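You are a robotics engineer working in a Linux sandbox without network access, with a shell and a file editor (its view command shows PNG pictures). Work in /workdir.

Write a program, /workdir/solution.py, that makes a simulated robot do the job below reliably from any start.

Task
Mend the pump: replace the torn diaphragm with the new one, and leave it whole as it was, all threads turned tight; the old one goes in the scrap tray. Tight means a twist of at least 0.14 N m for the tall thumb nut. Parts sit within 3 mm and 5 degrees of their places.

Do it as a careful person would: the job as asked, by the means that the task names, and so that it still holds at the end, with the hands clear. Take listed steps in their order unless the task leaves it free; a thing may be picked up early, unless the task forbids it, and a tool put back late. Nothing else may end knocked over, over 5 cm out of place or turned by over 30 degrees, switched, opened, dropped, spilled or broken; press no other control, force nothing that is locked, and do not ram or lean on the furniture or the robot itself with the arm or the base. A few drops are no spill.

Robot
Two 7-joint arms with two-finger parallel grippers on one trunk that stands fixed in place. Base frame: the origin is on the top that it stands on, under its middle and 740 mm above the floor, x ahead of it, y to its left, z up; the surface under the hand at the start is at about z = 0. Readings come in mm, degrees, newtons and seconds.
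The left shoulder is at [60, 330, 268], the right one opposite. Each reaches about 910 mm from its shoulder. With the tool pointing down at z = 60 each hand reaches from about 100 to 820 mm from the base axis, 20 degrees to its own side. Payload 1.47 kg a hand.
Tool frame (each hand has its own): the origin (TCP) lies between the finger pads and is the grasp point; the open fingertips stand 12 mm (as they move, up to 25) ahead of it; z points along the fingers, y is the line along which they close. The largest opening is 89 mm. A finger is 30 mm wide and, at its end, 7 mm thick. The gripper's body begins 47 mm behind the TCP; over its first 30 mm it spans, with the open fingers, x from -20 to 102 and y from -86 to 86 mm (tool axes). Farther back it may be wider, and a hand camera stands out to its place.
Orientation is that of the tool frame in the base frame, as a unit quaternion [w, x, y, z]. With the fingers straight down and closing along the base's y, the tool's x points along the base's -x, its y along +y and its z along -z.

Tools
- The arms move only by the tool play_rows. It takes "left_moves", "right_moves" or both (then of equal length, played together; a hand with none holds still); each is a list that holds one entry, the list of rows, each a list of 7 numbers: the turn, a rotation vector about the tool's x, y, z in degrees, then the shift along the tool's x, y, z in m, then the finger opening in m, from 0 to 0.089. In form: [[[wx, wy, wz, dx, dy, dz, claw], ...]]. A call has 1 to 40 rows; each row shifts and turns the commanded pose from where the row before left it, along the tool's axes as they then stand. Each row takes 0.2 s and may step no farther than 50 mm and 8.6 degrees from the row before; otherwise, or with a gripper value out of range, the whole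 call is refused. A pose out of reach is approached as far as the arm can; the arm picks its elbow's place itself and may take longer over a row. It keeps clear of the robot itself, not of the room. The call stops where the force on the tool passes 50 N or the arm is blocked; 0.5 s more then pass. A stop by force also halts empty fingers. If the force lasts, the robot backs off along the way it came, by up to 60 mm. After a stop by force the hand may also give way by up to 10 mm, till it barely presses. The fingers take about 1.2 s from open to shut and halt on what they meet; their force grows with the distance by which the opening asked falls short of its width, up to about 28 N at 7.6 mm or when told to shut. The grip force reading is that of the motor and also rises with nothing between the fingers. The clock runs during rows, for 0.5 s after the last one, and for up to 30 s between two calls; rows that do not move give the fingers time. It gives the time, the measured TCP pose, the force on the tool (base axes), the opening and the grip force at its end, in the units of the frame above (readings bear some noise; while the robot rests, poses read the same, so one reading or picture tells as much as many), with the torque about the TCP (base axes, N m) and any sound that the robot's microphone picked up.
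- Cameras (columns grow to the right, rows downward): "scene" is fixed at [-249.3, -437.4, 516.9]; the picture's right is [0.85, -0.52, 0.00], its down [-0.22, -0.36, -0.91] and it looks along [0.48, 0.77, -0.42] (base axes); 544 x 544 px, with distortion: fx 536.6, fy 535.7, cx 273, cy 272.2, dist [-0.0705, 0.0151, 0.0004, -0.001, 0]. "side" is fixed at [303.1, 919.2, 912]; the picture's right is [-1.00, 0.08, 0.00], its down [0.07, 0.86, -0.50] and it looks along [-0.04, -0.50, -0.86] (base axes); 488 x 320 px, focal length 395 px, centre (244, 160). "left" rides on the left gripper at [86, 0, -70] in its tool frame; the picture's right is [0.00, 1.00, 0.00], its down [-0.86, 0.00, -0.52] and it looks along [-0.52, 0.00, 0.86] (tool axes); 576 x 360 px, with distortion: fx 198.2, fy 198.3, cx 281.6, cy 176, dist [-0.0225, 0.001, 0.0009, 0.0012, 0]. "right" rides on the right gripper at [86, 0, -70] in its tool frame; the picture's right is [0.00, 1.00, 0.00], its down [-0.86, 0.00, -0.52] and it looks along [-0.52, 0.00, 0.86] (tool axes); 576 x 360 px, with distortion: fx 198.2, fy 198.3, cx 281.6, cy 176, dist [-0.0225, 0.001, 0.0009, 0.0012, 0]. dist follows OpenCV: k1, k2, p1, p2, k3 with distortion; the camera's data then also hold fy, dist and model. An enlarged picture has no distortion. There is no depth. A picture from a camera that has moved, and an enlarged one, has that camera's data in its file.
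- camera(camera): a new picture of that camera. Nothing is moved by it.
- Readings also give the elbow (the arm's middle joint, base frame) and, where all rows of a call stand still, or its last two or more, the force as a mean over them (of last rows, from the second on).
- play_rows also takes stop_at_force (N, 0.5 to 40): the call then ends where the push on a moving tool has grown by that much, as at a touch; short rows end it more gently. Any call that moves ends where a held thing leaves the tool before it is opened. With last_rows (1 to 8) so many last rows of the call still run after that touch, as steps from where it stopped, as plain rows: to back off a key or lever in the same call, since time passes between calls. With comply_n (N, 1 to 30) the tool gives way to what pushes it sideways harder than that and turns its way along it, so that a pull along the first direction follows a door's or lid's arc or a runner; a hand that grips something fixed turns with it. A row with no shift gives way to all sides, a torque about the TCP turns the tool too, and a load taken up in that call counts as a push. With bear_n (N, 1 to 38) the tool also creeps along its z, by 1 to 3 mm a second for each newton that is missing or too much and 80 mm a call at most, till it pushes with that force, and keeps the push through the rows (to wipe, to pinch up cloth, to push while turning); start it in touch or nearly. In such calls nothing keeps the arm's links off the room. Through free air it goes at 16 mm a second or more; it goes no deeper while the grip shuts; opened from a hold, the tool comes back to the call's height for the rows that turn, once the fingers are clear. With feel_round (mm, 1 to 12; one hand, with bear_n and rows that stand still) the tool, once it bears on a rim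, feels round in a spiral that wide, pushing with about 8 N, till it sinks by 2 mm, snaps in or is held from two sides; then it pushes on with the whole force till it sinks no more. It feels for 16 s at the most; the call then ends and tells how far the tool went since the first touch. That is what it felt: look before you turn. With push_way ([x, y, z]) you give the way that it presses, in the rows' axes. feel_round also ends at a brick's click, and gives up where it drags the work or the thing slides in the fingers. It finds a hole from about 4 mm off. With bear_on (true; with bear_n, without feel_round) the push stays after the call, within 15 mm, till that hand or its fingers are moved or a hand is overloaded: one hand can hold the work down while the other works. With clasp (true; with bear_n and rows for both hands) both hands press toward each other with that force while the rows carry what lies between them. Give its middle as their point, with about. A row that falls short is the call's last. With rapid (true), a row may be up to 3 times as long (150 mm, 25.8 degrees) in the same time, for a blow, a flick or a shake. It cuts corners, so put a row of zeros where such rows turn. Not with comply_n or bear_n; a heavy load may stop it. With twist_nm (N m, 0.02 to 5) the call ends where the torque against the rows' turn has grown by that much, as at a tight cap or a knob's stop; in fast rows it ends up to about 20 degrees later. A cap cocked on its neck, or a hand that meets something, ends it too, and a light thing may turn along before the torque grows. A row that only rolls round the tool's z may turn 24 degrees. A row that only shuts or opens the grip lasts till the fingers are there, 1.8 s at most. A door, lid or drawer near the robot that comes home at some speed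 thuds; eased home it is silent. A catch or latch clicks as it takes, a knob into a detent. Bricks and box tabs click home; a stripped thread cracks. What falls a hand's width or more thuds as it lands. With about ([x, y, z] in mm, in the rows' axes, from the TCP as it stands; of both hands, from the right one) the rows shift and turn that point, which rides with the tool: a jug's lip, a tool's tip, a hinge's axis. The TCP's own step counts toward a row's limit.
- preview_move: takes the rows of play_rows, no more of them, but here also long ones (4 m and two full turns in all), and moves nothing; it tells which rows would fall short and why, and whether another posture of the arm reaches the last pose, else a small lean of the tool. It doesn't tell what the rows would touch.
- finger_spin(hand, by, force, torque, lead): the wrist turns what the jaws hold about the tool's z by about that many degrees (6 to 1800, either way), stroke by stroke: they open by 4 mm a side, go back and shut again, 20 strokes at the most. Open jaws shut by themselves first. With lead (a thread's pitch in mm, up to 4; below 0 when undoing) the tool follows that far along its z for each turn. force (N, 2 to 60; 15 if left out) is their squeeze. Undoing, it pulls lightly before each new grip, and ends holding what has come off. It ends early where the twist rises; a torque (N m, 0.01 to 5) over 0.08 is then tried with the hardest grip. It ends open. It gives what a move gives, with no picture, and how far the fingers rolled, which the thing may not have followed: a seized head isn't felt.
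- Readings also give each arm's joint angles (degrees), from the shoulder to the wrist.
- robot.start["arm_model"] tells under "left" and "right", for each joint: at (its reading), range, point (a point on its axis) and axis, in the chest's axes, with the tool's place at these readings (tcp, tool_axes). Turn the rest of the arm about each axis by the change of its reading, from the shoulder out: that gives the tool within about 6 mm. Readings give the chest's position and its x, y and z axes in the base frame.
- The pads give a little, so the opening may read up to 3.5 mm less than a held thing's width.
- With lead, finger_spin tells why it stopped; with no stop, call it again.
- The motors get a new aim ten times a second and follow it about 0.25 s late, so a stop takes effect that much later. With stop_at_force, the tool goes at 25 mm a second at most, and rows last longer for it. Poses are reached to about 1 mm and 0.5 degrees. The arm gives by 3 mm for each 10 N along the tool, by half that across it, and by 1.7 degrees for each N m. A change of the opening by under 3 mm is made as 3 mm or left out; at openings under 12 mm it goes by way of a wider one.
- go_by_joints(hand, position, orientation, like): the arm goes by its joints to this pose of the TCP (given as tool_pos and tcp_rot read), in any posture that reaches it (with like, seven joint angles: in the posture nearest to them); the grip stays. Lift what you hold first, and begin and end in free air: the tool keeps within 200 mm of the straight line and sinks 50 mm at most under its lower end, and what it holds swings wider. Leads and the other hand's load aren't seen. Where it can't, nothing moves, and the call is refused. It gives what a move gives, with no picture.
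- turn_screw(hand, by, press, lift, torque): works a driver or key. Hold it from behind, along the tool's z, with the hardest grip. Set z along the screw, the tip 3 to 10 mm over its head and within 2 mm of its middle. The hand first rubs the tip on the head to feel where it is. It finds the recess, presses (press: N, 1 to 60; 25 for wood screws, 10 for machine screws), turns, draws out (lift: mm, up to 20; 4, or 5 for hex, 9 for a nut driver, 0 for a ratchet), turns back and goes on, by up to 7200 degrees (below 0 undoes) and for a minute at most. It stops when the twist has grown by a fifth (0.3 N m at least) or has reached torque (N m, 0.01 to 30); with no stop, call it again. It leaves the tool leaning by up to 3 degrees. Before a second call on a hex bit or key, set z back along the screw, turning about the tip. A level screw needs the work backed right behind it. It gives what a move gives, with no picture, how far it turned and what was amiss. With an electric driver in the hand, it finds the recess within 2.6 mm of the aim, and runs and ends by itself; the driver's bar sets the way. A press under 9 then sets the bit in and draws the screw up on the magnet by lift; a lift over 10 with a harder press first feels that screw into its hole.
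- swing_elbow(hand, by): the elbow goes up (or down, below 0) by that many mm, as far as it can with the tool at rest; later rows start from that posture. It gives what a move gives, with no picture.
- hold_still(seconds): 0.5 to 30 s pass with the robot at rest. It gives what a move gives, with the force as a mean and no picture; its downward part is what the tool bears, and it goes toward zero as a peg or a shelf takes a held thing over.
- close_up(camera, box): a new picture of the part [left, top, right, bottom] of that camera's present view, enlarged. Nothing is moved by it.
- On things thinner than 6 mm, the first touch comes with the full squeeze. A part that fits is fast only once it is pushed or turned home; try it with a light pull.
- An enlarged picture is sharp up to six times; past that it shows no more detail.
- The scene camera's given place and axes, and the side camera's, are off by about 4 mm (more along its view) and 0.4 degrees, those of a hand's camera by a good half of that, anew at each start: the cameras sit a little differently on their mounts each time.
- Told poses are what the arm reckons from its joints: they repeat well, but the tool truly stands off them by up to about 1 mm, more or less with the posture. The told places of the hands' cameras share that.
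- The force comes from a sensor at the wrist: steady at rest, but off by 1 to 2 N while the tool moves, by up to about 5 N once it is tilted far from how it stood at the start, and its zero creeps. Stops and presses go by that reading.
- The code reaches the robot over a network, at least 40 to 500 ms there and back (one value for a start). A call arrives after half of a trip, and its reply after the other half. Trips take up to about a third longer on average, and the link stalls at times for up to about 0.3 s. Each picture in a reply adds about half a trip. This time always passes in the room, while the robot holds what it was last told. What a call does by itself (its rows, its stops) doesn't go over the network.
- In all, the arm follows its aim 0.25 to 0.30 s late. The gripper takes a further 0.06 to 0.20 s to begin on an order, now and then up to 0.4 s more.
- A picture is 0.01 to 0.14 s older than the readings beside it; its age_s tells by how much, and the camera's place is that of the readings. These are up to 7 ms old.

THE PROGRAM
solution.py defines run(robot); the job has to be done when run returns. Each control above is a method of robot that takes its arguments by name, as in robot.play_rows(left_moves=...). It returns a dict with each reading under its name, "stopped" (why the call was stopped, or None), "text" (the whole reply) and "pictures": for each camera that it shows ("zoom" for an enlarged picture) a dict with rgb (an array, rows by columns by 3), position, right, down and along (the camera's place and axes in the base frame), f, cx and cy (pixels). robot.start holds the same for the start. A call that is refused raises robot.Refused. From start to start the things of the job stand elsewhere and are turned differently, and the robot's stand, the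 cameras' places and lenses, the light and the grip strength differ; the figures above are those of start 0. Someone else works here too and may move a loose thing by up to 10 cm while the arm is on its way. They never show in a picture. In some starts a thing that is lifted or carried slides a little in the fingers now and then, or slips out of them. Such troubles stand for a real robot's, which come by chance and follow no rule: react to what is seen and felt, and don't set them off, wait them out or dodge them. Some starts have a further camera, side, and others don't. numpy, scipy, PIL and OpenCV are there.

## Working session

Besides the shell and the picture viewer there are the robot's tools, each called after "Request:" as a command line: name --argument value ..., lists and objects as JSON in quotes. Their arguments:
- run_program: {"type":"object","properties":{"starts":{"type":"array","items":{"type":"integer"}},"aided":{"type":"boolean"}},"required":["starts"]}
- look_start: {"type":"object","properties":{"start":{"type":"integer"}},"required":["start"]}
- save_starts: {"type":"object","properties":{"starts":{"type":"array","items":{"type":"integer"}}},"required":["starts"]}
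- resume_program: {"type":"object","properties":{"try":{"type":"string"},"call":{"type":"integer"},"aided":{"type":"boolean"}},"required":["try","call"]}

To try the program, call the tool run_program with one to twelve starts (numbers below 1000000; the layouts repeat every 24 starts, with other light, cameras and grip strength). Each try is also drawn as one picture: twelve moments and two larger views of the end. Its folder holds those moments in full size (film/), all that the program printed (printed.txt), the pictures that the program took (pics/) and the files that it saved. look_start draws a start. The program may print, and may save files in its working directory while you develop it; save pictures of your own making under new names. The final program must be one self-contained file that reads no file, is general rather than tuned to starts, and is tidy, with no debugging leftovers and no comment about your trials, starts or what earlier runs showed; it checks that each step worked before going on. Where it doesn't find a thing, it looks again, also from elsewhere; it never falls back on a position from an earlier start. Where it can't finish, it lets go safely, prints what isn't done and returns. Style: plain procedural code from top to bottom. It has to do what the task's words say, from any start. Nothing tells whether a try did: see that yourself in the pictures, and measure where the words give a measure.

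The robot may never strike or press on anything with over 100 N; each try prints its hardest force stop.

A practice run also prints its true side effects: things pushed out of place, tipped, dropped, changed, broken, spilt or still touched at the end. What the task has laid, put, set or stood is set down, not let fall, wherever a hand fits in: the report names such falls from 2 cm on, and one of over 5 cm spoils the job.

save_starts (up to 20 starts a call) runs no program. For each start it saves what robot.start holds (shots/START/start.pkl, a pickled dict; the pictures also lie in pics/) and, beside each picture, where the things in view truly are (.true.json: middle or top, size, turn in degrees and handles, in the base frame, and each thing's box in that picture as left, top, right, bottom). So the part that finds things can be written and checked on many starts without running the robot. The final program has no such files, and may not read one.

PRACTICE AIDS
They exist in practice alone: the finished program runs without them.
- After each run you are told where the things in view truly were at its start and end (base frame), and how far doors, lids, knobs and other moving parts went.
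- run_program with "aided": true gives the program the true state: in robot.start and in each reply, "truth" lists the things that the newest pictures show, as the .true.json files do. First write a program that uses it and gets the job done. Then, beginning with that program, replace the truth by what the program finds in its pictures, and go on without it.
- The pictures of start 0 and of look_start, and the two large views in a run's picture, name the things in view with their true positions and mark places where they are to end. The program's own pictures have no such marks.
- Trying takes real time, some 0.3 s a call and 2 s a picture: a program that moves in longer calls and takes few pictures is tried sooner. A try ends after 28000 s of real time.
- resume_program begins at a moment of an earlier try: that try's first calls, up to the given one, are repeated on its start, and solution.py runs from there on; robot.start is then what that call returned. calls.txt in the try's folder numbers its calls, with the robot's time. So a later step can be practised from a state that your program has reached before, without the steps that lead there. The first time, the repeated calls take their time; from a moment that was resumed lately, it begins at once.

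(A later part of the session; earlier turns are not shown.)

```bash
cd /workdir; ls; wc -l src/*.py; cat build.sh drop.sh; cat src/d_job.py
```

```text
__pycache__
build.sh
dev
drop.sh
drops.py
ed.py
final.py
lay.py
lg.sh
mont.py
mounts.json
pics
pl.py
runs
shots
show.py
solution.py
src
src_v1
src_v2
src_v3
start0
summ.py
t1.py
t2.py
t3.py
t4.py
t5.py
t6.py
t7.py
t8.py
tables.json
truth24.json
truth24.py
vt.py
  151 src/a_shapes.py
  314 src/b_vision.py
  330 src/c_motion.py
  700 src/d_job.py
   85 src/z_debug.py
 1580 total
#!/bin/sh
cd /workdir
cat src/a_shapes.py src/b_vision.py src/c_motion.py src/d_job.py > final.py
if [ "$1" = final ]; then cp final.py solution.py; else cat final.py src/z_debug.py > solution.py; fi
python3 -m py_compile solution.py && (python3 -m pyflakes final.py 2>/dev/null; wc -l final.py)
#!/bin/sh
# drop.sh SEED MOST NUTRATE OTHERRATE
./build.sh
echo "SEED, MOST = $1, $2
RATE = {'nut': $3, 'pump head': $4, 'valve plate': $4, 'torn diaphragm': $4, 'new diaphragm': $4}" >> solution.py
cat dev/drop.py >> solution.py


# ---------------------------------------------------------------- finding the things

ON_PUMP = 50


def photograph(bot, point=None, size=0, hiding=(), load=False):
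    """A picture by the working hand's camera: all of its view, or the part within size of a point.

    What the hand holds is masked out, unless it is the load that is to be looked at.
    """
    if point is None:
        pic = call(bot, "camera", camera=bot.hand)["pictures"][bot.hand]
    else:
        (place, axes), lens = measured(bot), bot.robot.start["pictures"][bot.hand]
        lens = dict(lens, position=place + axes @ CAMERA_AT, axes=CAMERA_AXES @ axes.T, mount=np.zeros(6))
        frame = np.array(lens["rgb"].shape[1::-1])
        zoom = np.clip(2 * size * lens["f"] / np.linalg.norm(point[:3] - lens["position"]) / frame[1], 1 / 6, 0.85)
        half = zoom * frame / 2
        middle = np.clip(project(lens, point[:3]), half, frame - half)
        pic = call(bot, "close_up", camera=bot.hand, box=[*map(float, middle - half), *map(float, middle + half)])
        pic = pic["pictures"]["zoom"]
    if bot.held and not load:
        part = PARTS[bot.held]
        round_it = disc(max(s.radius for s in part.shape) + 2, -4, part.shape[-1].high, None)
        hiding = [*hiding, *corners([round_it], above(here(bot), -part.grip))]
    return prepare(pic, bot.mount[bot.hand], max(reading(bot, "gripper_width"), 0), bot.tint.get(bot.hand), hiding)


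def take_hand(bot, hand):
    bot.hand = hand
    bot.aim, bot.opening = measured(bot), float(np.clip(reading(bot, "gripper_width"), 0, 89))


def survey(bot):
    """Raise the hand where it stands and look all round."""
    pose = here(bot)
    pose[2] = 470
    move(bot, pose, 40)
    pose, views = polar_here(bot), []
    for roll in np.copysign(1, pose[3]) * np.array([135, 45, -45, -135]):
        by_joints(bot, np.array([*pose[:3], roll, 0]))
        views.append(photograph(bot))
    bot.tint[bot.hand] = np.median([view["table"][1:3] for view in views], 0)
    bot.views += views


def stand_aside(bot):
    """Draw the hand in over its own base, out of the other's way."""
    outward, _, _, roll, _ = polar_here(bot)
    if not by_joints(bot, np.array([outward, 150, 540, roll, 0])):
        raise Unfinished(f"the {bot.hand} arm finds no way aside")


def pump_shape(bot):
    return PUMP + [s for name, seat in bot.fitted.items() for s in shifted(SHAPES[name], *seat)]


def pump_names(bot):
    return ["pump", *bot.fitted]


def pump_top(bot):
    return to_base(bot.at["pump"], [0, 0, 130])


def set_pump(bot, pose):
    bot.at["pump"] = pose
    for name, seat in bot.fitted.items():
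        bot.at[name] = np.append(to_base(pose, seat), pose[3])


def set_fitted(bot, name, rise):
    bot.fitted[name] = np.add(PARTS[name].seat, [0.0, 0.0, rise])
    set_pump(bot, bot.at["pump"])


def off_seat(bot, name):
    """How far a part is from its place on the pump."""
    return np.linalg.norm(np.subtract(bot.fitted.get(name, np.inf), PARTS[name].seat))


def on_table(bot, points):
    """How far points lie inside the table's edge."""
    return -side_gap(TABLE[0], to_local(bot.table, points))


def spot_in_views(bot, solids, step):
    """The likeliest pose of a shape on the table in the wide views."""
    poses, scores = search(bot.views, solids, bot.table * [1, 1, 0, 0], 780, step, np.arange(0, 360, 8), edges=False)
    return best_of(poses, np.where(on_table(bot, poses[..., :3]) > 0, scores, -1))[0]


def find_things(bot):
    """Note roughly where the large things stand. The table's y points to its front, where the tray is."""
    bot.table, _ = best_of(*search(bot.views, TABLE, np.array([50, 0, 0, 0]), 500, 10, np.arange(0, 180, 1.5)))
    set_pump(bot, spot_in_views(bot, pump_shape(bot), 10))
    bot.at["tray"] = spot_in_views(bot, TRAY, 10)
    bot.table[3] += 180 * (to_local(bot.table, bot.at["tray"][:3])[1] < 0)
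    bot.at["board"] = spot_in_views(bot, BOARD + shifted(NEW, 0, 0, BOARD[0].high), 7)
    bot.at["new diaphragm"] = bot.at["board"] + [0, 0, BOARD[0].high, 0]
    pose = spot_in_views(bot, LEAFLET, 14)
    pose, score = best_of(*search(bot.views, LEAFLET, pose, 60, 4, pose[3] + np.arange(-12, 13, 1.5)))
    if score > 0.33:
        bot.at["leaflet"] = pose


def view_from_above(bot, point, heights, shun=()):
    """Bring the camera over a point, best at the first of the heights and at a yaw well away from those to shun."""
    goals, prices = [], []
    for (rank, height), back, yaw in itertools.product(enumerate(heights), (40, 0, -60), range(0, 360, 20)):
        goals.append([*(point[:2] - back * unit(yaw)), point[2] + height, yaw, 0])
        prices.append(25 * rank + 0.4 * abs(back - 40) + 3 * max([0, *(100 - abs(wrap(yaw - old)) for old in shun)]))
    return approach(bot, goals, prices=np.array(prices)) is not None


def check_pump(bot):
    """Measure the pump's place anew from where the hand is. False if it isn't seen where it was."""
    pics, solids, slack = [photograph(bot, pump_top(bot) + [0, 0, 15], 75)], pump_shape(bot), (1.5, 1.5, 0.5, 0.7)
    fits = [refine(pics, solids, bot.at["pump"], slack)]
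    if fits[0][2] < 0.68:
        fits.append(refine(pics, solids, locate(pics, solids, bot.at["pump"], 15, 10)[0], slack))
    pose, _, share = max(fits, key=lambda fit: fit[2])
    if share > 0.55:
        set_pump(bot, pose)
    return share > 0.55


def calibrate(bot):
    """Work out how the camera sits on the hand, from views of the pump at several yaws."""
    for least in (0.75, 0.7, 0.6):
        find(bot, "pump")
        pics, yaws = [], []
        for _ in range(4):
            if pics:
                view_from_above(bot, pump_top(bot), (120, 170), yaws[1:] or yaws)
            pics.append(photograph(bot, pump_top(bot), 80))
            bot.views.append(photograph(bot))
            yaws.append(here(bot)[3])
        pose, mount, share = fit_mount(pics, pump_shape(bot), bot.at["pump"])
        if share > least:
            bot.mount[bot.hand] = mount
            return set_pump(bot, pose)
    raise Unfinished("the pump doesn't look as it should")


def see_pump(bot, guess, span):
    pic = photograph(bot, to_base(guess, [0, 0, 130]), span + 40)
    pose, score = locate([pic], pump_shape(bot), guess, span, 40 if span < 150 else 180)
    if score > 0.3:
        set_pump(bot, pose)
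    return score > 0.3


def see(bot, name, guess, span):
    """Look from where the hand is for a loose thing within a span of a guess, and note where it is."""
    if name == "pump":
        return see_pump(bot, guess, span)
    others = [other for other in ("pump", *PARTS) if other not in (name, bot.held, *bot.astray)]
    pieces = [piece for other in others for piece in corners(SHAPES[other], bot.at[other])]
    pic = photograph(bot, guess[:3] + [0, 0, 10], span + 53, [p for p in pieces if p[:, 2].max() > guess[2] + 2])
    near_board = name in PARTS and np.linalg.norm(guess[:2] - bot.at["board"][:2]) < span + 150
    turn = 0 if "diaphragm" in name else 20 if span < 30 else 180
    fits = []
    for height in {guess[2]} if guess[2] > ON_PUMP else {guess[2], 0, near_board * BOARD[0].high}:
        start = np.array([*guess[:2], height, guess[3]])
        fit = locate_nut(pic, start, span) if name in NUTS else (*locate([pic], SHAPES[name], start, span, turn), UPRIGHT)
        fits.append((*fit, height))
    pose, score, tilt, height = max(fits, key=lambda fit: fit[1])
    if score < (0.66 if name in NUTS else 0.45 if name in PARTS else 0.25):
        return False
    bot.at[name], bot.tilt[name] = np.array([*pose[:2], height, pose[3]]), tilt
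    bot.astray.discard(name)
    return True


def see_on_pump(bot, name):
    """Look from where the hand is for a part that has slipped onto the pump: into its place, short of it or beside it."""
    part, pump = PARTS[name], bot.at["pump"]
    pic = photograph(bot, pump_top(bot) + [0, 0, 15], 75)
    on_studs = STUD_TOP - part.seat[2]
    fits = []
    for rise in (LOOSE,) if name in NUTS else (0, 5) if part.yaws is None else (0, on_studs / 2, on_studs):
        start = np.append(to_base(pump, np.add(part.seat, [0, 0, rise])), pump[3])
        fits.append((*locate([pic], part.shape, start, 20 if rise and name not in NUTS else 4, 10 * bool(part.yaws)), rise))
    pose, score, rise = max(fits, key=lambda fit: fit[1])
    if score < 0.5:
        return name in NUTS and see(bot, name, pump + [0, 0, part.seat[2], 0], 45)
    bot.astray.discard(name)
    bot.tilt[name] = UPRIGHT
    set_fitted(bot, name, rise)
    if np.linalg.norm(pose[:2] - bot.at[name][:2]) > 2.2:
        bot.fitted[name][:2] = to_local(pump, pose[:3])[:2]
        set_pump(bot, pump)
    return True


def look_round(bot, name, last):
    """Look from high up at all of the table that the arm can work on, the places near the last one first."""
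    spots = level_grid(last, 5, 200, 0).reshape(-1, 3)
    for spot in sorted(spots[on_table(bot, spots) > -50], key=lambda spot: np.linalg.norm(spot - last[:3])):
        outward = spot[:2] - BASES[bot.hand]
        distance = np.linalg.norm(outward)
        if 150 < distance < 650:
            lookout = np.append(BASES[bot.hand] + outward * min(1, 330 / distance), 390)
            approach(bot, rolled(bot, lookout, 0, (-110, -80, 80, 110)))
            if see(bot, name, np.append(spot, 0), 160 if name == "pump" else 120):
                return True
    return False


def look_for(bot, name):
    """Look for a thing that may not be where it was: near there from several sides, then all over the table."""
    last, top = bot.at[name] * [1, 1, 0, 1], np.array([0, 0, 130 if name == "pump" else 0])
    near_pump = name in PARTS and np.linalg.norm(last[:2] - pump_top(bot)[:2]) < 130
    if near_pump:
        find(bot, "pump")
    yaws = []
    for _ in range(3 * near_pump):
        view_from_above(bot, pump_top(bot), (100, 140), yaws)
        yaws.append(here(bot)[3])
        if see_on_pump(bot, name):
            return True
    yaws = []
    for span in (110, 180, 250):
        view_from_above(bot, last[:3] + top, (180, 220, 130), yaws)
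        yaws.append(here(bot)[3])
        if see(bot, name, last, span):
            return True
    return look_round(bot, name, last)


def find(bot, name):
    if not look_for(bot, name):
        raise Unfinished(f"the {name} isn't found")


# ---------------------------------------------------------------- handling the parts

LEAN = 12
TRIES = 12


def seat_lean(bot, name):
    """The hand's lean at a part's seat: outward where that lies close under the arm's shoulder."""
    point = to_base(bot.at["pump"], np.add(PARTS[name].seat, [0, 0, PARTS[name].grip - 5]))
    cramped = np.linalg.norm(point[:2] - BASES[bot.hand]) < 148 or not forearm(bot, pinch(point, 0))[1]
    return LEAN * cramped


def pump_grips(bot, name, seat, yaws=None):
    """Hand poses that hold a part at a place on the pump; if no yaws against the pump are given, at all that fit."""
    part, pump, lean = PARTS[name], bot.at["pump"], seat_lean(bot, name)
    if yaws is None:
        yaws = TOWARD_STUDS if lean and "diaphragm" in name else part.pump_yaws
    return np.array([pinch(to_base(pump, np.add(seat, [0, 0, part.grip])), pump[3] + yaw, lean) for yaw in yaws])


def outward_prices(bot, goals):
    """A leaning hand does best with the wrist outermost."""
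    return 2 * np.abs(polar(bot, goals)[:, 3]) * (goals[:, 4] > 0)


def can_tip(tilt, yaw, lean):
    """Whether a fallen nut can be tipped toward upright when it is gripped at this yaw against its own and this lean."""
    return lean > 0 and (tilt == UPSIDE_DOWN or tilt == LYING and abs(wrap(yaw)) < 90)


def grips(bot, name):
    """The hand poses that grip a part where it is, and their prices: best are those that suit its seat too."""
    part, pose, tilt = PARTS[name], bot.at[name], bot.tilt.get(name)
    if name in bot.fitted:
        goals = pump_grips(bot, name, bot.fitted[name])
        return goals, outward_prices(bot, goals)
    yaws = np.array((0, 180) if tilt == LYING else part.yaws or range(0, 360, 15))
    prices = np.zeros(len(yaws))
    if part.yaws:
        there = pump_grips(bot, name, part.seat, yaws)
        prices = 8 * np.maximum(20 - clearance(bot, there, pump_names(bot)), 0) \
            + 8 * np.maximum(np.abs(polar(bot, there)[:, 3]) - 120, 0)
    choices, suited = list(itertools.product(zip(yaws, prices), (0, LEAN, -LEAN, 2 * LEAN))), seat_lean(bot, name)
    goals = np.array([pinch(pose[:3] + [0, 0, part.grip], pose[3] + yaw, lean) for (yaw, _), lean in choices])
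    return goals, np.array([-2000 - 5 * lean if can_tip(tilt, yaw, lean) else price + (1000 + 5 * abs(lean)) * (lean != suited)
                            for (yaw, price), lean in choices])


def rough_grips(bot, name):
    """Hand poses, with prices, that take hold of an awkwardly lying part somehow, only to bring it into the open."""
    pose = bot.at[name]
    height = FINGER_TIP + 1 if PARTS[name].wide > 2 * SHAPES[name][0].radius else PARTS[name].grip
    choices = np.array(list(itertools.product(range(0, 360, 15), range(-2 * LEAN, 3 * LEAN + 1, LEAN), (0, -8, 8))))
    goals = [pinch(pose[:3] + [*(aside * unit(pose[3] + yaw)), height], pose[3] + yaw, lean) for yaw, lean, aside in choices]
    return np.array(goals), np.abs(unit(2 * choices[:, 0])[:, 1]) * 20 + np.abs(choices[:, 1:]) @ [1.5, 4]


def reach_for(bot, name, grips_of, hover):
    """Go over a part and look at it once more from there. Gives the hand's pose for the grip, or None."""
    rough = grips_of == rough_grips
    for _ in range(TRIES):
        goals, prices = grips_of(bot, name)
        skip = pump_names(bot) if name in bot.fitted else [name, "board", "tray"]
        goal = approach(bot, goals, hover, skip, prices, rough)
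        if goal is None and rough:
            goal = approach(bot, goals, hover, [*skip, *(set(PARTS) - set(bot.fitted))], prices, rough)
        if goal is None:
            return None
        straighten(bot)
        tilt = bot.tilt.get(name)
        if not (check_pump(bot) if name in bot.fitted else see(bot, name, bot.at[name], 12)):
< truncated lines 364-406 >
...ed.pop(name, None)
        move(bot, above(goal, STUD_TOP + 8 + most_slide(part) - bot.at[name][2] if seated else 30), 10)
        return bot.held is not None
    set_jaws(bot, opening)
    move(bot, above(goal, hover))
    return False


def free_spots(bot, name):
    """Places for a part on the bare table, the handiest first, each with its price."""
    pump = bot.at["pump"]
    reach = max(np.hypot(s.x, s.y) + s.radius for s in SHAPES[name])
    grid = level_grid(pump, 40, 12, 0)
    bare = np.max([paint_map([view], "table", grid) for view in bot.views], 0)
    bare = cv2.erode(cv2.blur(np.float32(bare), (2, 2)), np.ones((2 * int(reach / 12) + 3,) * 2))
    room = np.minimum(gap(TRUNK, grid + [0, 0, 5]), on_table(bot, grid) - 30)
    for other, pose in bot.at.items():
        if other != name:
            room = np.minimum(room, np.min([side_gap(s, to_local(pose, grid)) for s in SHAPES[other]], 0))
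    distance = np.linalg.norm(grid[..., :2] - BASES[bot.hand], axis=-1)
    price = np.linalg.norm(grid - pump[:3], axis=-1) + 200 * np.maximum(0.6 - bare, 0) \
        + 2 * np.maximum(reach + 60 - room, 0) + 1.5 * np.maximum(290 - distance, 0)
    price[(room < reach + 32) | (distance < 230) | (distance > 600)] = np.inf
    spots = []
    while price.min() < np.inf:
        spots.append((grid.reshape(-1, 3)[price.argmin()], price.min()))
        price[np.linalg.norm(grid - spots[-1][0], axis=-1) < 35] = np.inf
    return spots


def let_go(bot, rise):
    """Open the jaws on a part that stands, and rise."""
    name, bot.held = bot.held, None
    bot.fallen.discard(name)
    set_jaws(bot, max(PARTS[name].opening, reading(bot, "gripper_width") + 8))
    move(bot, above(here(bot), rise), 15)


def set_down(bot, goal, height):
    """Lower the held part till it stands on a surface at about this height, leave it there and look at it."""
    name = bot.held
    move(bot, above(goal, 30))
    if bot.held:
        lower(bot, above(goal, -10))
    if bot.held:
        place = goal[:2] - FINGER_TIP * unit(goal[4])[1] * unit(goal[3])
        bot.at[name] = np.array([*place, height, goal[3] - bot.held_yaw])
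        let_go(bot, 55)
        if not see(bot, name, bot.at[name], 12 if bot.held_well else 30):
            bot.astray.add(name)


def park(bot):
    """Put the held part on the table. A fallen nut is tipped onto its foot, or else laid so that it can be."""
    name, tilt, goals, prices = bot.held, bot.tilt.get(bot.held), [], []
    ways = [(roll, bot.held_lean, 2 * abs(wrap(roll - bot.held_yaw)) * (tilt == LYING)) for roll in range(-135, 136, 30)]
    if bot.tips:
        ways = [(roll, bot.held_lean - LYING + short, 10 * short + 5 * abs(roll))
                for roll in (0, -20, 20) for short in (0, 5, 10)] + [(*way[:2], 2000 + way[2]) for way in ways]
    for (spot, price), (roll, lean, extra) in itertools.product(free_spots(bot, name), ways):
        goals += rolled(bot, spot + [0, 0, PARTS[name].grip], lean, [roll])
        prices.append(price + extra)
    goal = approach(bot, goals, 30, prices=np.array(prices)) if goals else None
    if bot.held and goal is None:
        raise Unfinished(f"there is no place to put the {name}")
    if bot.held:
        set_down(bot, goal, 0)


def held_offset(bot):
    """How the held part has shifted and turned in the jaws, as far as that is clearly seen."""
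    part, place, yaw = PARTS[bot.held], reading(bot, "tool_pos"), here(bot)[3]
    meant = np.append(place - pinch(np.array([0, 0, part.grip]), yaw, bot.held_lean)[:3], yaw - bot.held_yaw)
    pic = photograph(bot, place - [0, 0, 20], 60 if part.yaws else 30, load=True)
    slack = (2, 2, 3, 2) if part.yaws else (0.2, 0.2, 3, 0)
    fits = [refine([pic], part.shape, meant - [0, 0, slide, 0], slack) for slide in np.arange(0, most_slide(part), 4)]
    pose, _, share = max(fits, key=lambda fit: fit[2])
    return np.append(pose - meant, 0) * (share > 0.5)


def insert(bot):
    """Put the held part in its place on the pump, feeling for the studs if it lands on them.

    It is let go only if it has gone down to the height of its seat, or a nut to the start of its thread.
    """
    name, part = bot.held, PARTS[bot.held]
    rise = LOOSE if name in NUTS else 0
    seat = np.add(part.seat, [0, 0, rise])
    on_studs = STUD_TOP - seat[2]
    hover = on_studs + most_slide(part) + 9
    for _ in range(3):
        goals = pump_grips(bot, name, seat, [bot.held_yaw] if part.yaws else None)
        goal = approach(bot, goals, hover, pump_names(bot), outward_prices(bot, goals))
        if not bot.held or goal is None:
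            return
        yaw = goal[3] - bot.at["pump"][3]
        if check_pump(bot):
            break
        find(bot, "pump")
    else:
        return
    goal = pump_grips(bot, name, seat, [yaw])[0]
    if bot.held and "diaphragm" not in name:
        goal -= held_offset(bot)
    move(bot, above(goal, on_studs + 12), 8)
    for force in (4, 8, 12):
        short = lower(bot, above(goal, -3), force) - goal[2] if bot.held else 0
        if bot.held and (abs(short - on_studs) < 3.5 or "diaphragm" in name and 3.5 <= short < 7):
            play(bot, [[0] * 7] * 2, bear_n=5 if name in NUTS else 8, feel_round=4, push_way=downward(bot).tolist())
            bot.aim = measured(bot)
            goal[[0, 1, 3]] = here(bot)[[0, 1, 3]]
            short = here(bot)[2] - goal[2]
        if short < 3.5:
            break
    if bot.held and short < 3.5:
        set_fitted(bot, name, rise)
        let_go(bot, 30 if name in NUTS else 70)
    else:
        move(bot, above(goal, hover), 10)


# ---------------------------------------------------------------- the thumb nuts

TURN_GRIP = 39.5
TURN_OPENING = 32


def turning_grips(bot, name):
    point = bot.at[name][:3] + [0, 0, TURN_GRIP]
    goals = np.array(rolled(bot, point)) + [0, 0, 0, 0, seat_lean(bot, name)]
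    return goals, outward_prices(bot, goals)


def roll_rows(bot, angle, opening, rise=0, step=24):
    """Rows that turn the hand about the upright, anticlockwise as seen from above, while it rises."""
    up = -downward(bot)
    count = max(int(np.ceil(abs(angle) / (min(step, 8) if up[0] else step))), 1)
    totals = np.linspace(0, 1, count + 1)[:, None] * np.append(angle * up, rise * up)
    return [[*row, opening / 1000] for row in (np.diff(totals.round(1), axis=0) / np.repeat([1, 1000], 3)).tolist()]


def stroke_rows(bot, angle):
    """Grip a nut, turn it along its thread of 1 mm pitch, let go and turn back."""
    return roll_rows(bot, 0, 0) + roll_rows(bot, angle, 0, angle / 360) \
        + roll_rows(bot, 0, TURN_OPENING) + roll_rows(bot, -angle, TURN_OPENING)


def straddle(bot, name, direction):
    """Set the open jaws about a nut's head and wind them back. Gives the angles of a stroke and of the winding."""
    set_jaws(bot, TURN_OPENING)
    for _ in range(3):
        goal = reach_for(bot, name, turning_grips, 24)
        if goal is None:
            raise Unfinished(f"the hand can't get at the {name}")
        move(bot, above(goal, 18))
        if lower(bot, goal, 5) < goal[2] + 2:
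            break
        move(bot, above(goal, 24))
    else:
        raise Unfinished(f"the jaws don't get round the {name}")
    free = {}
    for way in (-1, 1):
        poses = goal + np.outer(way * np.arange(8, 81 if goal[4] else 300, 8), [0, 0, 0, 1, 0])
        rolls = polar_here(bot)[3] + poses[:, 3] - goal[3]
        clear = np.cumprod((clearance(bot, poses, pump_names(bot)) > -12) & (np.abs(rolls) < 150)).sum()
        reached = in_reach(bot, poses[:clear])[0] if clear else 0
        free[way] = 8 * (reached if reached == clear and not goal[4] else max(reached - 3, 0))
    stroke = min(free[-1] + free[1], 240)
    if stroke < 16:
        raise Unfinished(f"there is no room to turn the {name}")
    back = np.clip(stroke / 2 + direction * polar_here(bot)[3], stroke - free[direction], free[-direction])
    play(bot, roll_rows(bot, -direction * back, TURN_OPENING))
    return direction * stroke, -direction * back


def withdraw(bot, wound):
    """Take the open jaws off a nut the way they came."""
    play(bot, roll_rows(bot, -wound, TURN_OPENING))
    move(bot, above(here(bot), 20))


def turn_back(bot, start):
    """Open the jaws where a stroke has stopped and go back to its start, a polar pose."""
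    play(bot, roll_rows(bot, 0, TURN_OPENING) + roll_rows(bot, start[3] - polar_here(bot)[3], TURN_OPENING))
    move(bot, unpolar(bot, start))


def make_stroke(bot, start, angle, **options):
    """Make a stroke from a polar pose, which then follows the thread. Gives the angle that the nut was turned."""
    stopped = play(bot, stroke_rows(bot, angle), **options)
    turned = polar_here(bot)[3] - start[3] if stopped else angle
    start[2] = max(start[2] + turned / 360, PARTS[NUTS[0]].seat[2] + TURN_GRIP)
    if stopped:
        turn_back(bot, start)
    elif np.linalg.norm(bot.aim[0] - unpolar(bot, start)[:3]) > 0.3:
        move(bot, unpolar(bot, start))
    return turned


def unscrew(bot, name):
    """Turn a nut back till it should sit loose on its stud."""
    stroke, wound = straddle(bot, name, 1)
    start, rise = polar_here(bot), off_seat(bot, name)
    for _ in range(int(3600 / stroke)):
        if rise < LOOSE + 0.6:
            rise += make_stroke(bot, start, stroke) / 360
    withdraw(bot, wound)
    set_fitted(bot, name, LOOSE)


def tighten(bot, stroke):
    """Turn a seated nut on slowly till the jaws nearly slip. Gives whether the twist needed was felt."""
    start = polar_here(bot)
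    for twist in (0.2, 0.17, 0.15):
        stopped = play(bot, roll_rows(bot, 0, 0) + roll_rows(bot, max(stroke, -48), 0, step=2), twist_nm=twist)
        on_axis = np.linalg.norm(here(bot)[:2] - unpolar(bot, start)[:2]) < 2.5
        turn_back(bot, start)
        if stopped and "torque" in stopped and on_axis:
            return True
    return False


def fasten(bot, name):
    """Run a nut down its stud and turn it tight. If it binds early it is backed off; if never, it is looked for."""
    stroke, wound = straddle(bot, name, -1)
    start, rise, tight = polar_here(bot), off_seat(bot, name), False
    for _ in range(int(-4000 / stroke)):
        if not tight:
            turned = make_stroke(bot, start, stroke, twist_nm=0.1)
            rise += turned / 360
            tight = turned != stroke and tighten(bot, stroke)
    withdraw(bot, wound)
    set_fitted(bot, name, 0)
    if not tight:
        del bot.fitted[name]
        bot.astray.add(name)
    elif rise > 1:
        unscrew(bot, name)


# ---------------------------------------------------------------- the job

def get_ready(bot):
    """Find the things, pick the arm that is nearer to the pump and put the other out of the way."""
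    for hand in BASES:
        take_hand(bot, hand)
        survey(bot)
    find_things(bot)
    near, far = sorted(BASES, key=lambda hand: np.linalg.norm(BASES[hand] - bot.at["pump"][:2]))
    take_hand(bot, far)
    stand_aside(bot)
    take_hand(bot, near)
    calibrate(bot)
    find(bot, "new diaphragm")
    find(bot, "tray")


def take_off(bot, name):
    """Take a part off the pump and put it on the table. A nut that isn't found is looked for again when it is needed."""
    for _ in range(TRIES):
        if name in bot.astray and name in NUTS and not look_for(bot, name):
            return
        if name in bot.astray:
            find(bot, name)
        if bot.at[name][2] < ON_PUMP:
            return
        if name in NUTS and off_seat(bot, name) < LOOSE:
            unscrew(bot, name)
        if pick_up(bot, name):
            park(bot)
    raise Unfinished(f"the {name} doesn't come off")


def scrap(bot, name):
    """Take a part out of the pump and lay it in the tray."""
    floor = TRAY[0].high
    for _ in range(TRIES):
        if name in bot.astray:
            find(bot, name)
        if not bot.held and not pick_up(bot, name):
            continue
        tray, goals, prices = bot.at["tray"], [], []
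        for x, y, lean in itertools.product((0, -18, 18), (0, -10, 10), (0, 6, 12, 18)):
            goals += rolled(bot, to_base(tray, [x, y, floor + PARTS[name].grip]), lean)
            prices += [2 * np.hypot(x, y) + 20 * abs(lean - bot.held_lean)] * (len(goals) - len(prices))
        goal = approach(bot, goals, 55, ["tray"], np.array(prices))
        if bot.held and (goal is None or not see(bot, "tray", tray, 130)):
            find(bot, "tray")
        elif bot.held and np.linalg.norm(bot.at["tray"][:2] - tray[:2]) < 10:
            set_down(bot, goal, floor)
            if name not in bot.astray:
                return
    raise Unfinished(f"the {name} doesn't get into the tray")


def put_on(bot, name):
    """Put a part in its place on the pump; a nut is turned tight. What is gripped askew is first put down anew."""
    for _ in range(TRIES):
        if name in bot.astray:
            find(bot, name)
        if off_seat(bot, name) < 1 and name not in bot.fallen:
            return
        if name in NUTS and name not in bot.fallen and off_seat(bot, name) < LOOSE + 1:
            fasten(bot, name)
        elif pick_up(bot, name) and bot.held_well:
            insert(bot)
        if bot.held:
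            park(bot)
    raise Unfinished(f"the {name} doesn't go into its place")


def leave_off(bot):
    """Put down what the hand holds and take the hand clear."""
    try:
        if bot.held:
            park(bot)
    except (Unfinished, bot.robot.Refused):
        lower(bot, above(here(bot), -here(bot)[2]))
        if bot.held:
            let_go(bot, 55)
    if "pump" in bot.at:
        view_from_above(bot, pump_top(bot), (200, 150))


def run(robot):
    bot = SimpleNamespace(robot=robot, reply=robot.start, views=[], tint={}, at={}, tilt={}, held=None,
                          astray=set(), fallen=set(), awkward=set(), mount={hand: np.zeros(6) for hand in BASES},
                          fitted={name: part.seat for name, part in PARTS.items() if name != "new diaphragm"})
    steps = [*[(take_off, name, "take off") for name in (*NUTS, "pump head", "valve plate")],
             (scrap, "torn diaphragm", "scrap"),
             *[(put_on, name, "fit") for name in ("new diaphragm", "valve plate", "pump head", *NUTS)]]
    can_wait = [(scrap, "torn diaphragm"), *[(put_on, name) for name in NUTS]]
    try:
        get_ready(bot)
        while steps:
            step, name, _ = steps[0]
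            try:
                step(bot, name)
            except Unfinished:
                if bot.held or "torn diaphragm" in bot.fitted or (step, name) not in can_wait:
                    raise
                can_wait.remove((step, name))
                steps.append(steps[0])
            steps.pop(0)
        print("The pump is mended and the torn diaphragm lies in the scrap tray.")
    except (Unfinished, robot.Refused) as reason:
        print(f"Stopped: {reason}. Not done:", ", ".join(f"{verb} the {name}" for _, name, verb in steps))
    leave_off(bot)
```

```bash
cd /workdir; cat src/c_motion.py
```

```text
# ---------------------------------------------------------------- moving

BASES = {"left": np.array([60, 330]), "right": np.array([60, -330])}
TRUNK = [disc(45, 0, 60, None, (-30, 0)), block(120, 50, 0, 125, None, (-10, 0)),
         *[disc(26, z, z + 60, None, (14 - 0.21 * z, 0)) for z in range(120, 780, 60)],
         *[disc(radius, 0, top, None, at) for at in BASES.values() for radius, top in ((66, 15), (40, 330))]]
FINGER_TIP = 24
SHORT = "fell short"


class Unfinished(Exception):
    """A step that can't be done."""


def call(bot, tool, **arguments):
    """Use a tool of the robot, keep its readings, and notice if the load has left the jaws."""
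    reply = getattr(bot.robot, tool)(**arguments)
    if "left_tool_pos" in reply:
        before, bot.reply = reading(bot, "tool_pos"), reply
        if bot.held and reading(bot, "gripper_width") < 0.6 * PARTS[bot.held].width:
            place = reading(bot, "tool_pos") if reply.get("stopped") else before
            bot.at[bot.held] = np.array([*place[:2], 0, 0])
            bot.astray.add(bot.held)
            bot.fallen.add(bot.held)
            bot.held = None
    return reply


def reading(bot, name):
    return np.array(bot.reply[f"{bot.hand}_{name}"], float)


def measured(bot):
    return reading(bot, "tool_pos"), Rotation.from_quat(np.roll(reading(bot, "tcp_rot"), -1)).as_matrix()


def tool_axes(pose):
    return spin(pose[3]) @ Rotation.from_euler("y", pose[4], degrees=True).as_matrix() @ np.diag([1, -1, -1])


def here(bot):
    place, axes = bot.aim
    return np.array([*place, bearing(axes[:, 1]) + 90, np.degrees(np.arctan2(-axes[2, 0], -axes[2, 2]))])


def downward(bot):
    """Straight down in the tool's axes, taking the hand's lean to the nearest step of 4 degrees."""
    upright, leaning = unit(4 * np.round(here(bot)[4] / 4))
    return np.array([leaning, 0, upright])


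def above(pose, height):
    return pose + np.array([0, 0, height, 0, 0])


def after_row(aim, row):
    return aim[0] + aim[1] @ row[3:6] * 1000, aim[1] @ Rotation.from_rotvec(row[:3], degrees=True).as_matrix()


def rows_through(bot, poses):
    rows, aim = [], bot.aim
    for pose in poses:
        turn = Rotation.from_matrix(aim[1].T @ tool_axes(pose)).as_rotvec(degrees=True)
        shift = aim[1].T @ (pose[:3] - aim[0]) / 1000
        rows.append([*turn.round(1).tolist(), *shift.round(4).tolist(), bot.opening / 1000])
        aim = after_row(aim, rows[-1])
    return rows


def play(bot, rows, **options):
    """Play rows and keep track of the commanded pose. Gives the reason if they were stopped or fell short."""
    for first in range(0, len(rows), 40):
        stopped = call(bot, "play_rows", **{f"{bot.hand}_moves": [rows[first:first + 40]]}, **options)["stopped"]
        for row in rows[first:first + 40]:
            bot.aim = after_row(bot.aim, row)
        place, axes = measured(bot)
        off = Rotation.from_matrix(axes.T @ bot.aim[1]).magnitude()
        if stopped or np.linalg.norm(place - bot.aim[0]) > 4 or off > np.radians(2):
            bot.aim = place, axes
            return stopped or SHORT
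    return None


def set_jaws(bot, opening):
    if opening != bot.opening:
        bot.opening = opening
        play(bot, [[0] * 6 + [opening / 1000]])


def effort(poses, step):
    """The rows needed from the first pose to each of the others."""
    change = np.diff(poses, axis=0)
    rows = np.maximum(np.linalg.norm(change[:, :3], axis=1) / step, np.linalg.norm(change[:, 3:], axis=1) / 7.8)
    return np.concatenate([[0], np.cumsum(rows + 1e-6)])


def paced(poses, step):
    rows = effort(poses, step)
    times = np.linspace(0, rows[-1], int(rows[-1]) + 2)[1:]
    return list(np.array([np.interp(times, rows, column) for column in np.transpose(poses)]).T)


def move(bot, pose, step=25, **options):
    start = here(bot)
    start[3] = pose[3] + wrap(start[3] - pose[3])
    return play(bot, rows_through(bot, paced([start, pose], step)), **options)


def lower(bot, pose, force=4):
    """Go straight to a pose over or under the hand, slowly, up to a touch. Gives the height reached."""
    stopped = move(bot, pose, 4, stop_at_force=force)
    height = reading(bot, "tool_pos")[2]
    if stopped and "row's line" in stopped:
        bot.aim = np.array([*pose[:2], height]), tool_axes(pose)
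    return height


def by_joints(bot, goal, share=1):
    """Go by the joints to a polar pose, with the arm that share of the way toward one upright plane."""
    pose, side, now = unpolar(bot, goal), 1 if bot.hand == "left" else -1, reading(bot, "joint angles")
    flat = now * [0, 1, 0, 1, 0, 1, 0] + side * np.array([-goal[0], 0, 0, 0, 0, 0, goal[3]])
    try:
        call(bot, "go_by_joints", hand=bot.hand, position=pose[:3].tolist(), like=(now + share * (flat - now)).tolist(),
             orientation=np.roll(Rotation.from_matrix(tool_axes(pose)).as_quat(), 1).tolist())
    except bot.robot.Refused:
        return False
    bot.aim = measured(bot)
    return True


def straighten(bot):
    """Rows let the elbow drift to the side: bring it back in small steps, with the tool in its place."""
    pose, drift = polar_here(bot), abs(reading(bot, "joint angles")[2])
    for left in range(int(drift / 20) + (drift > 20), 0, -1):
        by_joints(bot, pose, 1 / left)


def in_reach(bot, poses):
    """How many of the poses the arm gets through from its posture, and whether any posture reaches the last."""
    picks = np.unique(np.linspace(0, len(poses) - 1, 40).round().astype(int))
    text = call(bot, "preview_move", **{f"{bot.hand}_moves": [rows_through(bot, np.array(poses)[picks])]})["text"]
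    short = re.search(r"short.*?row (\d+)", text, re.S)
    return np.append(0, picks + 1)[int(short[1]) - 1] if short else len(poses), "no clear posture" not in text


def polar(bot, poses):
    """Hand poses as [bearing, distance, z, roll, lean] about the arm's base; at no roll the camera is outermost."""
    offset = poses[..., :2] - BASES[bot.hand]
    return np.stack([bearing(offset), np.linalg.norm(offset, axis=-1), poses[..., 2],
                     wrap(poses[..., 3] - bearing(offset)), poses[..., 4]], -1)


def unpolar(bot, poses):
    xy = BASES[bot.hand] + poses[..., 1:2] * unit(poses[..., 0])
    return np.concatenate([xy, poses[..., 2:3], poses[..., :1] + poses[..., 3:4], poses[..., 4:]], -1)


def polar_here(bot):
    now = polar(bot, here(bot))
    wrist = reading(bot, "joint angles")[6] * (1 if bot.hand == "left" else -1)
    now[3] = wrist + wrap(now[3] - wrist)
    return now


def pinch(point, yaw, lean=0):
    """The hand's pose with the TCP at a point; when leaning, with the fingertips where they would be without."""
    upright, leaning = unit(lean)
    height = point[2] + FINGER_TIP * (upright - 1) + 10 * abs(leaning)
    return np.array([*(point[:2] + FINGER_TIP * leaning * unit(yaw)), height, yaw, lean])


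def rolled(bot, point, lean=0, rolls=range(-150, 151, 15)):
    return [pinch(point, bearing(point[:2] - BASES[bot.hand]) + roll, lean) for roll in rolls]


def most_slide(part):
    """How far a part can slide down in the jaws before they lose it."""
    return part.shape[-1].high + FINGER_TIP - part.grip


def hand_balls(bot):
    """Balls [x, y, z, radius] round the hand and its load, wherever that may have slid, with z up from the TCP."""
    half = (PARTS[bot.held].width if bot.held else bot.opening) / 2
    balls = [(x, side * y, z, radius) for side in (-1, 1) for x, y, z, radius in (
        *[(x, half + 3.5, -19, 5) for x in (-10, 0, 10)], (-7, half + 8, 2, 10), (7, half + 8, 2, 10),
        (0, half + 10, 25, 18), (0, half + 22, 52, 22), (0, 25, 100, 45), (0, 25, 150, 45), (78, 18, 76, 30))]
    balls += [(-35, 0, 115, 35), (45, 0, 130, 40), (0, 0, 205, 48), (0, 0, 260, 52), (0, 0, 300, 48)]
    if bot.held:
        part = PARTS[bot.held]
        reach = max(np.hypot(s.x, s.y) + s.radius for s in part.shape)
        balls += [(*((reach - 10) * unit(angle)), 10 - depth, 10) for angle in range(0, 360, 36 if reach > 15 else 360)
                  for depth in (part.grip, part.grip + most_slide(part))]
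    return np.array(balls, float)


def forearm(bot, poses):
    """Points from the elbow to the wrist of an arm in one upright plane, and whether its joints allow that."""
    flange = poses[..., :2] + 247 * unit(poses[..., 4])[..., 1:] * unit(poses[..., 3]) - BASES[bot.hand]
    tilt = poses[..., 4] * unit(poses[..., 3] - bearing(flange))[..., 0]
    wrist = np.stack([np.linalg.norm(flange, axis=-1), poses[..., 2] + 247 * unit(poses[..., 4])[..., 0] - 268], -1) \
        - 76 * unit(-tilt)
    stretch = np.linalg.norm(wrist, axis=-1)
    elbow = 298 * unit(bearing(wrist) + np.degrees(np.arccos(np.clip(
        (stretch ** 2 + 298 ** 2 - 351 ** 2) / (2 * 298 * stretch), -1, 1))))
    arm = elbow[..., None, :] + np.linspace(0, 1, 6)[:, None] * (wrist - elbow)[..., None, :]
    points = np.concatenate([BASES[bot.hand] + arm[..., :1] * unit(bearing(flange))[..., None, :], arm[..., 1:] + 268], -1)
    return points, (139 < stretch) & (stretch < 635) & (bearing(wrist - elbow) + tilt > -168)


def clearance(bot, poses, skip=()):
    """The least room that the hand, its load and the forearm have at each pose; below zero where out of reach.

    Walls may stand at the table's back and ends.
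    """
    x, y, z, radii = hand_balls(bot).T
    (cos, sin), (upright, leaning) = (np.moveaxis(unit(poses[..., k, None]), -1, 0) for k in (3, 4))
    x, z = x * upright + z * leaning, z * upright - x * leaning
    centres = poses[..., None, :3] + np.stack([x * cos - y * sin, x * sin + y * cos, z], -1)
    arm, allowed = forearm(bot, poses)
    other = "right" if bot.hand == "left" else "left"
    *at, height = bot.reply[f"{other}_tool_pos"]
    idle = [disc(70, 150, 1000, None, BASES[other]), disc(100, height - 20, 1000, None, at)]
    room = np.minimum((gap(TRUNK + idle, centres) - np.minimum(radii, np.maximum(radii - 10, 20))).min(-1),
                      gap(TRUNK[:-4] + idle, arm).min(-1) - 45)
    centres, radii = np.concatenate([centres, arm[..., 3:, :]], -2), np.append(radii, [55, 55, 60])
    room = np.minimum(room, (centres[..., 2] - radii)[..., radii > 20].min(-1))
    along, across, _ = np.moveaxis(to_local(bot.table, centres), -1, 0)
    to_walls = np.minimum(TABLE[0].half_x - np.abs(along), TABLE[0].half_y + across) - 50
    room = np.minimum(room, (to_walls - radii).min(-1))
    for name, pose in bot.at.items():
        if name not in skip and name != bot.held:
            room = np.minimum(room, (gap(SHAPES[name], to_local(pose, centres)) - radii).min(-1) - 5)
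    return np.where(allowed, room, -100)


def best_heights(bot, track, start, goal):
    """The cheapest heights along a level track: few steps, room to spare, and a load kept low."""
    floor = 25 + (PARTS[bot.held].grip if bot.held else 30)
    levels = np.unique([start, goal, *np.arange(floor, 400, 30)])
    poses = np.repeat(track[:, None], len(levels), 1)
    poses[..., 2] = levels
    room = np.where(levels < floor, -100, clearance(bot, poses))
    for end, height in ((0, start), (-1, goal)):
        straight_up = (levels >= height) & (levels <= height + 60)
        room[end, straight_up] = np.maximum(room[end, straight_up], 1)
    toll = 2 * np.maximum(25 - room, 0) + (0.2 if bot.held else 0.002) * levels
    climb = np.abs(levels[:, None] - levels)
    costs, steps = np.where(levels == start, 0, np.inf), []
    for free, price in zip(room > 0, toll):
        blocked = np.cumsum(~free)
        open_way = (blocked[:, None] == blocked) & free[:, None] & free
        total = costs[:, None] + np.where(open_way, climb + 50 * (climb > 0) + np.maximum(price[:, None], price), np.inf)
        steps.append(total.argmin(0))
        costs = total.min(0)
    chosen = [np.flatnonzero(levels == goal)[0]]
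    for step in steps[::-1]:
        chosen.append(step[chosen[-1]])
    return costs[chosen[0]], levels[chosen[::-1]]


def routes(bot, goal):
    """Clear ways to a pose round the arm's base, the best first, each a list of level and upright legs."""
    start, end, found = polar_here(bot), polar(bot, goal), []
    share = np.array([0, *np.linspace(0, 1, 41), 1])
    detours = [(None, 1), *[(via, 0.3) for via in (185, 250, 330, 430)], *[(via, 0.025) for via in (165, 205, 260)]]
    for (distance, ramp), roll in itertools.product(detours, (None, -90, -40, 40, 90)):
        track = start + share[:, None] * (end - start)
        track[:, 2], track[1:-1, 4] = 0, max(start[4], end[4])
        for k, via, part in ((1, distance, ramp), (3, roll, 0.3)):
            if via is not None:
                track[:, k] += np.minimum(np.minimum(share, 1 - share) / part, 1) * (via - track[:, k])
        track = unpolar(bot, track)
        length = 40 * effort(track, 40)[-1]
        if found and length > min(cost for cost, _ in found) + 150:
            continue
        track = np.array([track[0], *paced(track, 25)])
        cost, heights = best_heights(bot, track, start[2], end[2])
        legs = [[above(track[0], heights[0])]]
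        for pose, old, new in zip(track, heights, heights[1:]):
            legs[-1].append(above(pose, old))
            if new != old:
                legs += [[above(pose, old), above(pose, new)], [above(pose, new)]]
        if cost < np.inf:
            found.append((cost + length, [leg for leg in legs if effort([leg[0], *leg], 1)[-1] > 0.05]))
    return [legs for _, legs in sorted(found, key=lambda route: route[0])]


def advance(bot, goal, hover):
    """Go toward a pose over a goal: as far as the arm's posture allows, and no more than 45 degrees round the base.

    Gives "there", "on the way", "held up", "no way" or "stopped".
    """
    straighten(bot)
    for legs in routes(bot, above(goal, hover))[:4]:
        poses = [pose for leg in legs for pose in [*paced(leg, 32 if bot.held else 42), leg[-1]]]
        swing = np.abs(polar(bot, np.array([here(bot), *poses]))[1:, 0] - polar_here(bot)[0])
        stretch = np.sum(swing <= swing[-1] / np.ceil(swing[-1] / 45) + 4) if poses and swing[-1] > 45 else len(poses)
        reached, reachable = in_reach(bot, [*poses, above(goal, hover), goal])
        if reached == len(poses) + 2 or reachable and reached > 6:
            count = stretch if reached == len(poses) + 2 else min(stretch, reached - 3)
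            stopped = play(bot, rows_through(bot, poses[:count]))
            if stopped or count < stretch:
                return "held up" if stopped in (None, SHORT) else "stopped"
            return "there" if count == len(poses) else "on the way"
        if not reachable:
            break
    return "no way"


def approach(bot, goals, hover=0, skip=(), prices=0, squeeze=False):
    """Go over the handiest of the goals that the hand can get down to, or just squeeze into. Gives that goal, or None."""
    goals = np.array(goals)
    room = np.minimum(clearance(bot, goals, skip) + 5 * squeeze, clearance(bot, above(goals, hover)))
    rolls = polar(bot, goals)[:, 3]
    costs = prices + 0.3 * np.abs(rolls - polar_here(bot)[3]) + np.maximum(np.abs(rolls) - 110, 0) \
        + 3 * np.maximum(25 - room, 0)
    costs[(room <= 0) | (np.abs(rolls) > 165)] = np.inf
    load, fails = bot.held, np.zeros(len(goals))
    while fails.sum() < 16 and costs.min() < np.inf and bot.held == load:
        best = costs.argmin()
        outcome = advance(bot, goals[best], hover)
        if outcome in ("there", "stopped"):
            return goals[best] if outcome == "there" else None
        fails[best] += {"on the way": 0.05, "held up": 0.3, "no way": 1}[outcome]
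        if fails[best] >= 1:
            costs[best] = np.inf
            costs += 60 * (np.linalg.norm(goals[:, :3] - goals[best, :3], axis=1) < 80)
    return None
```

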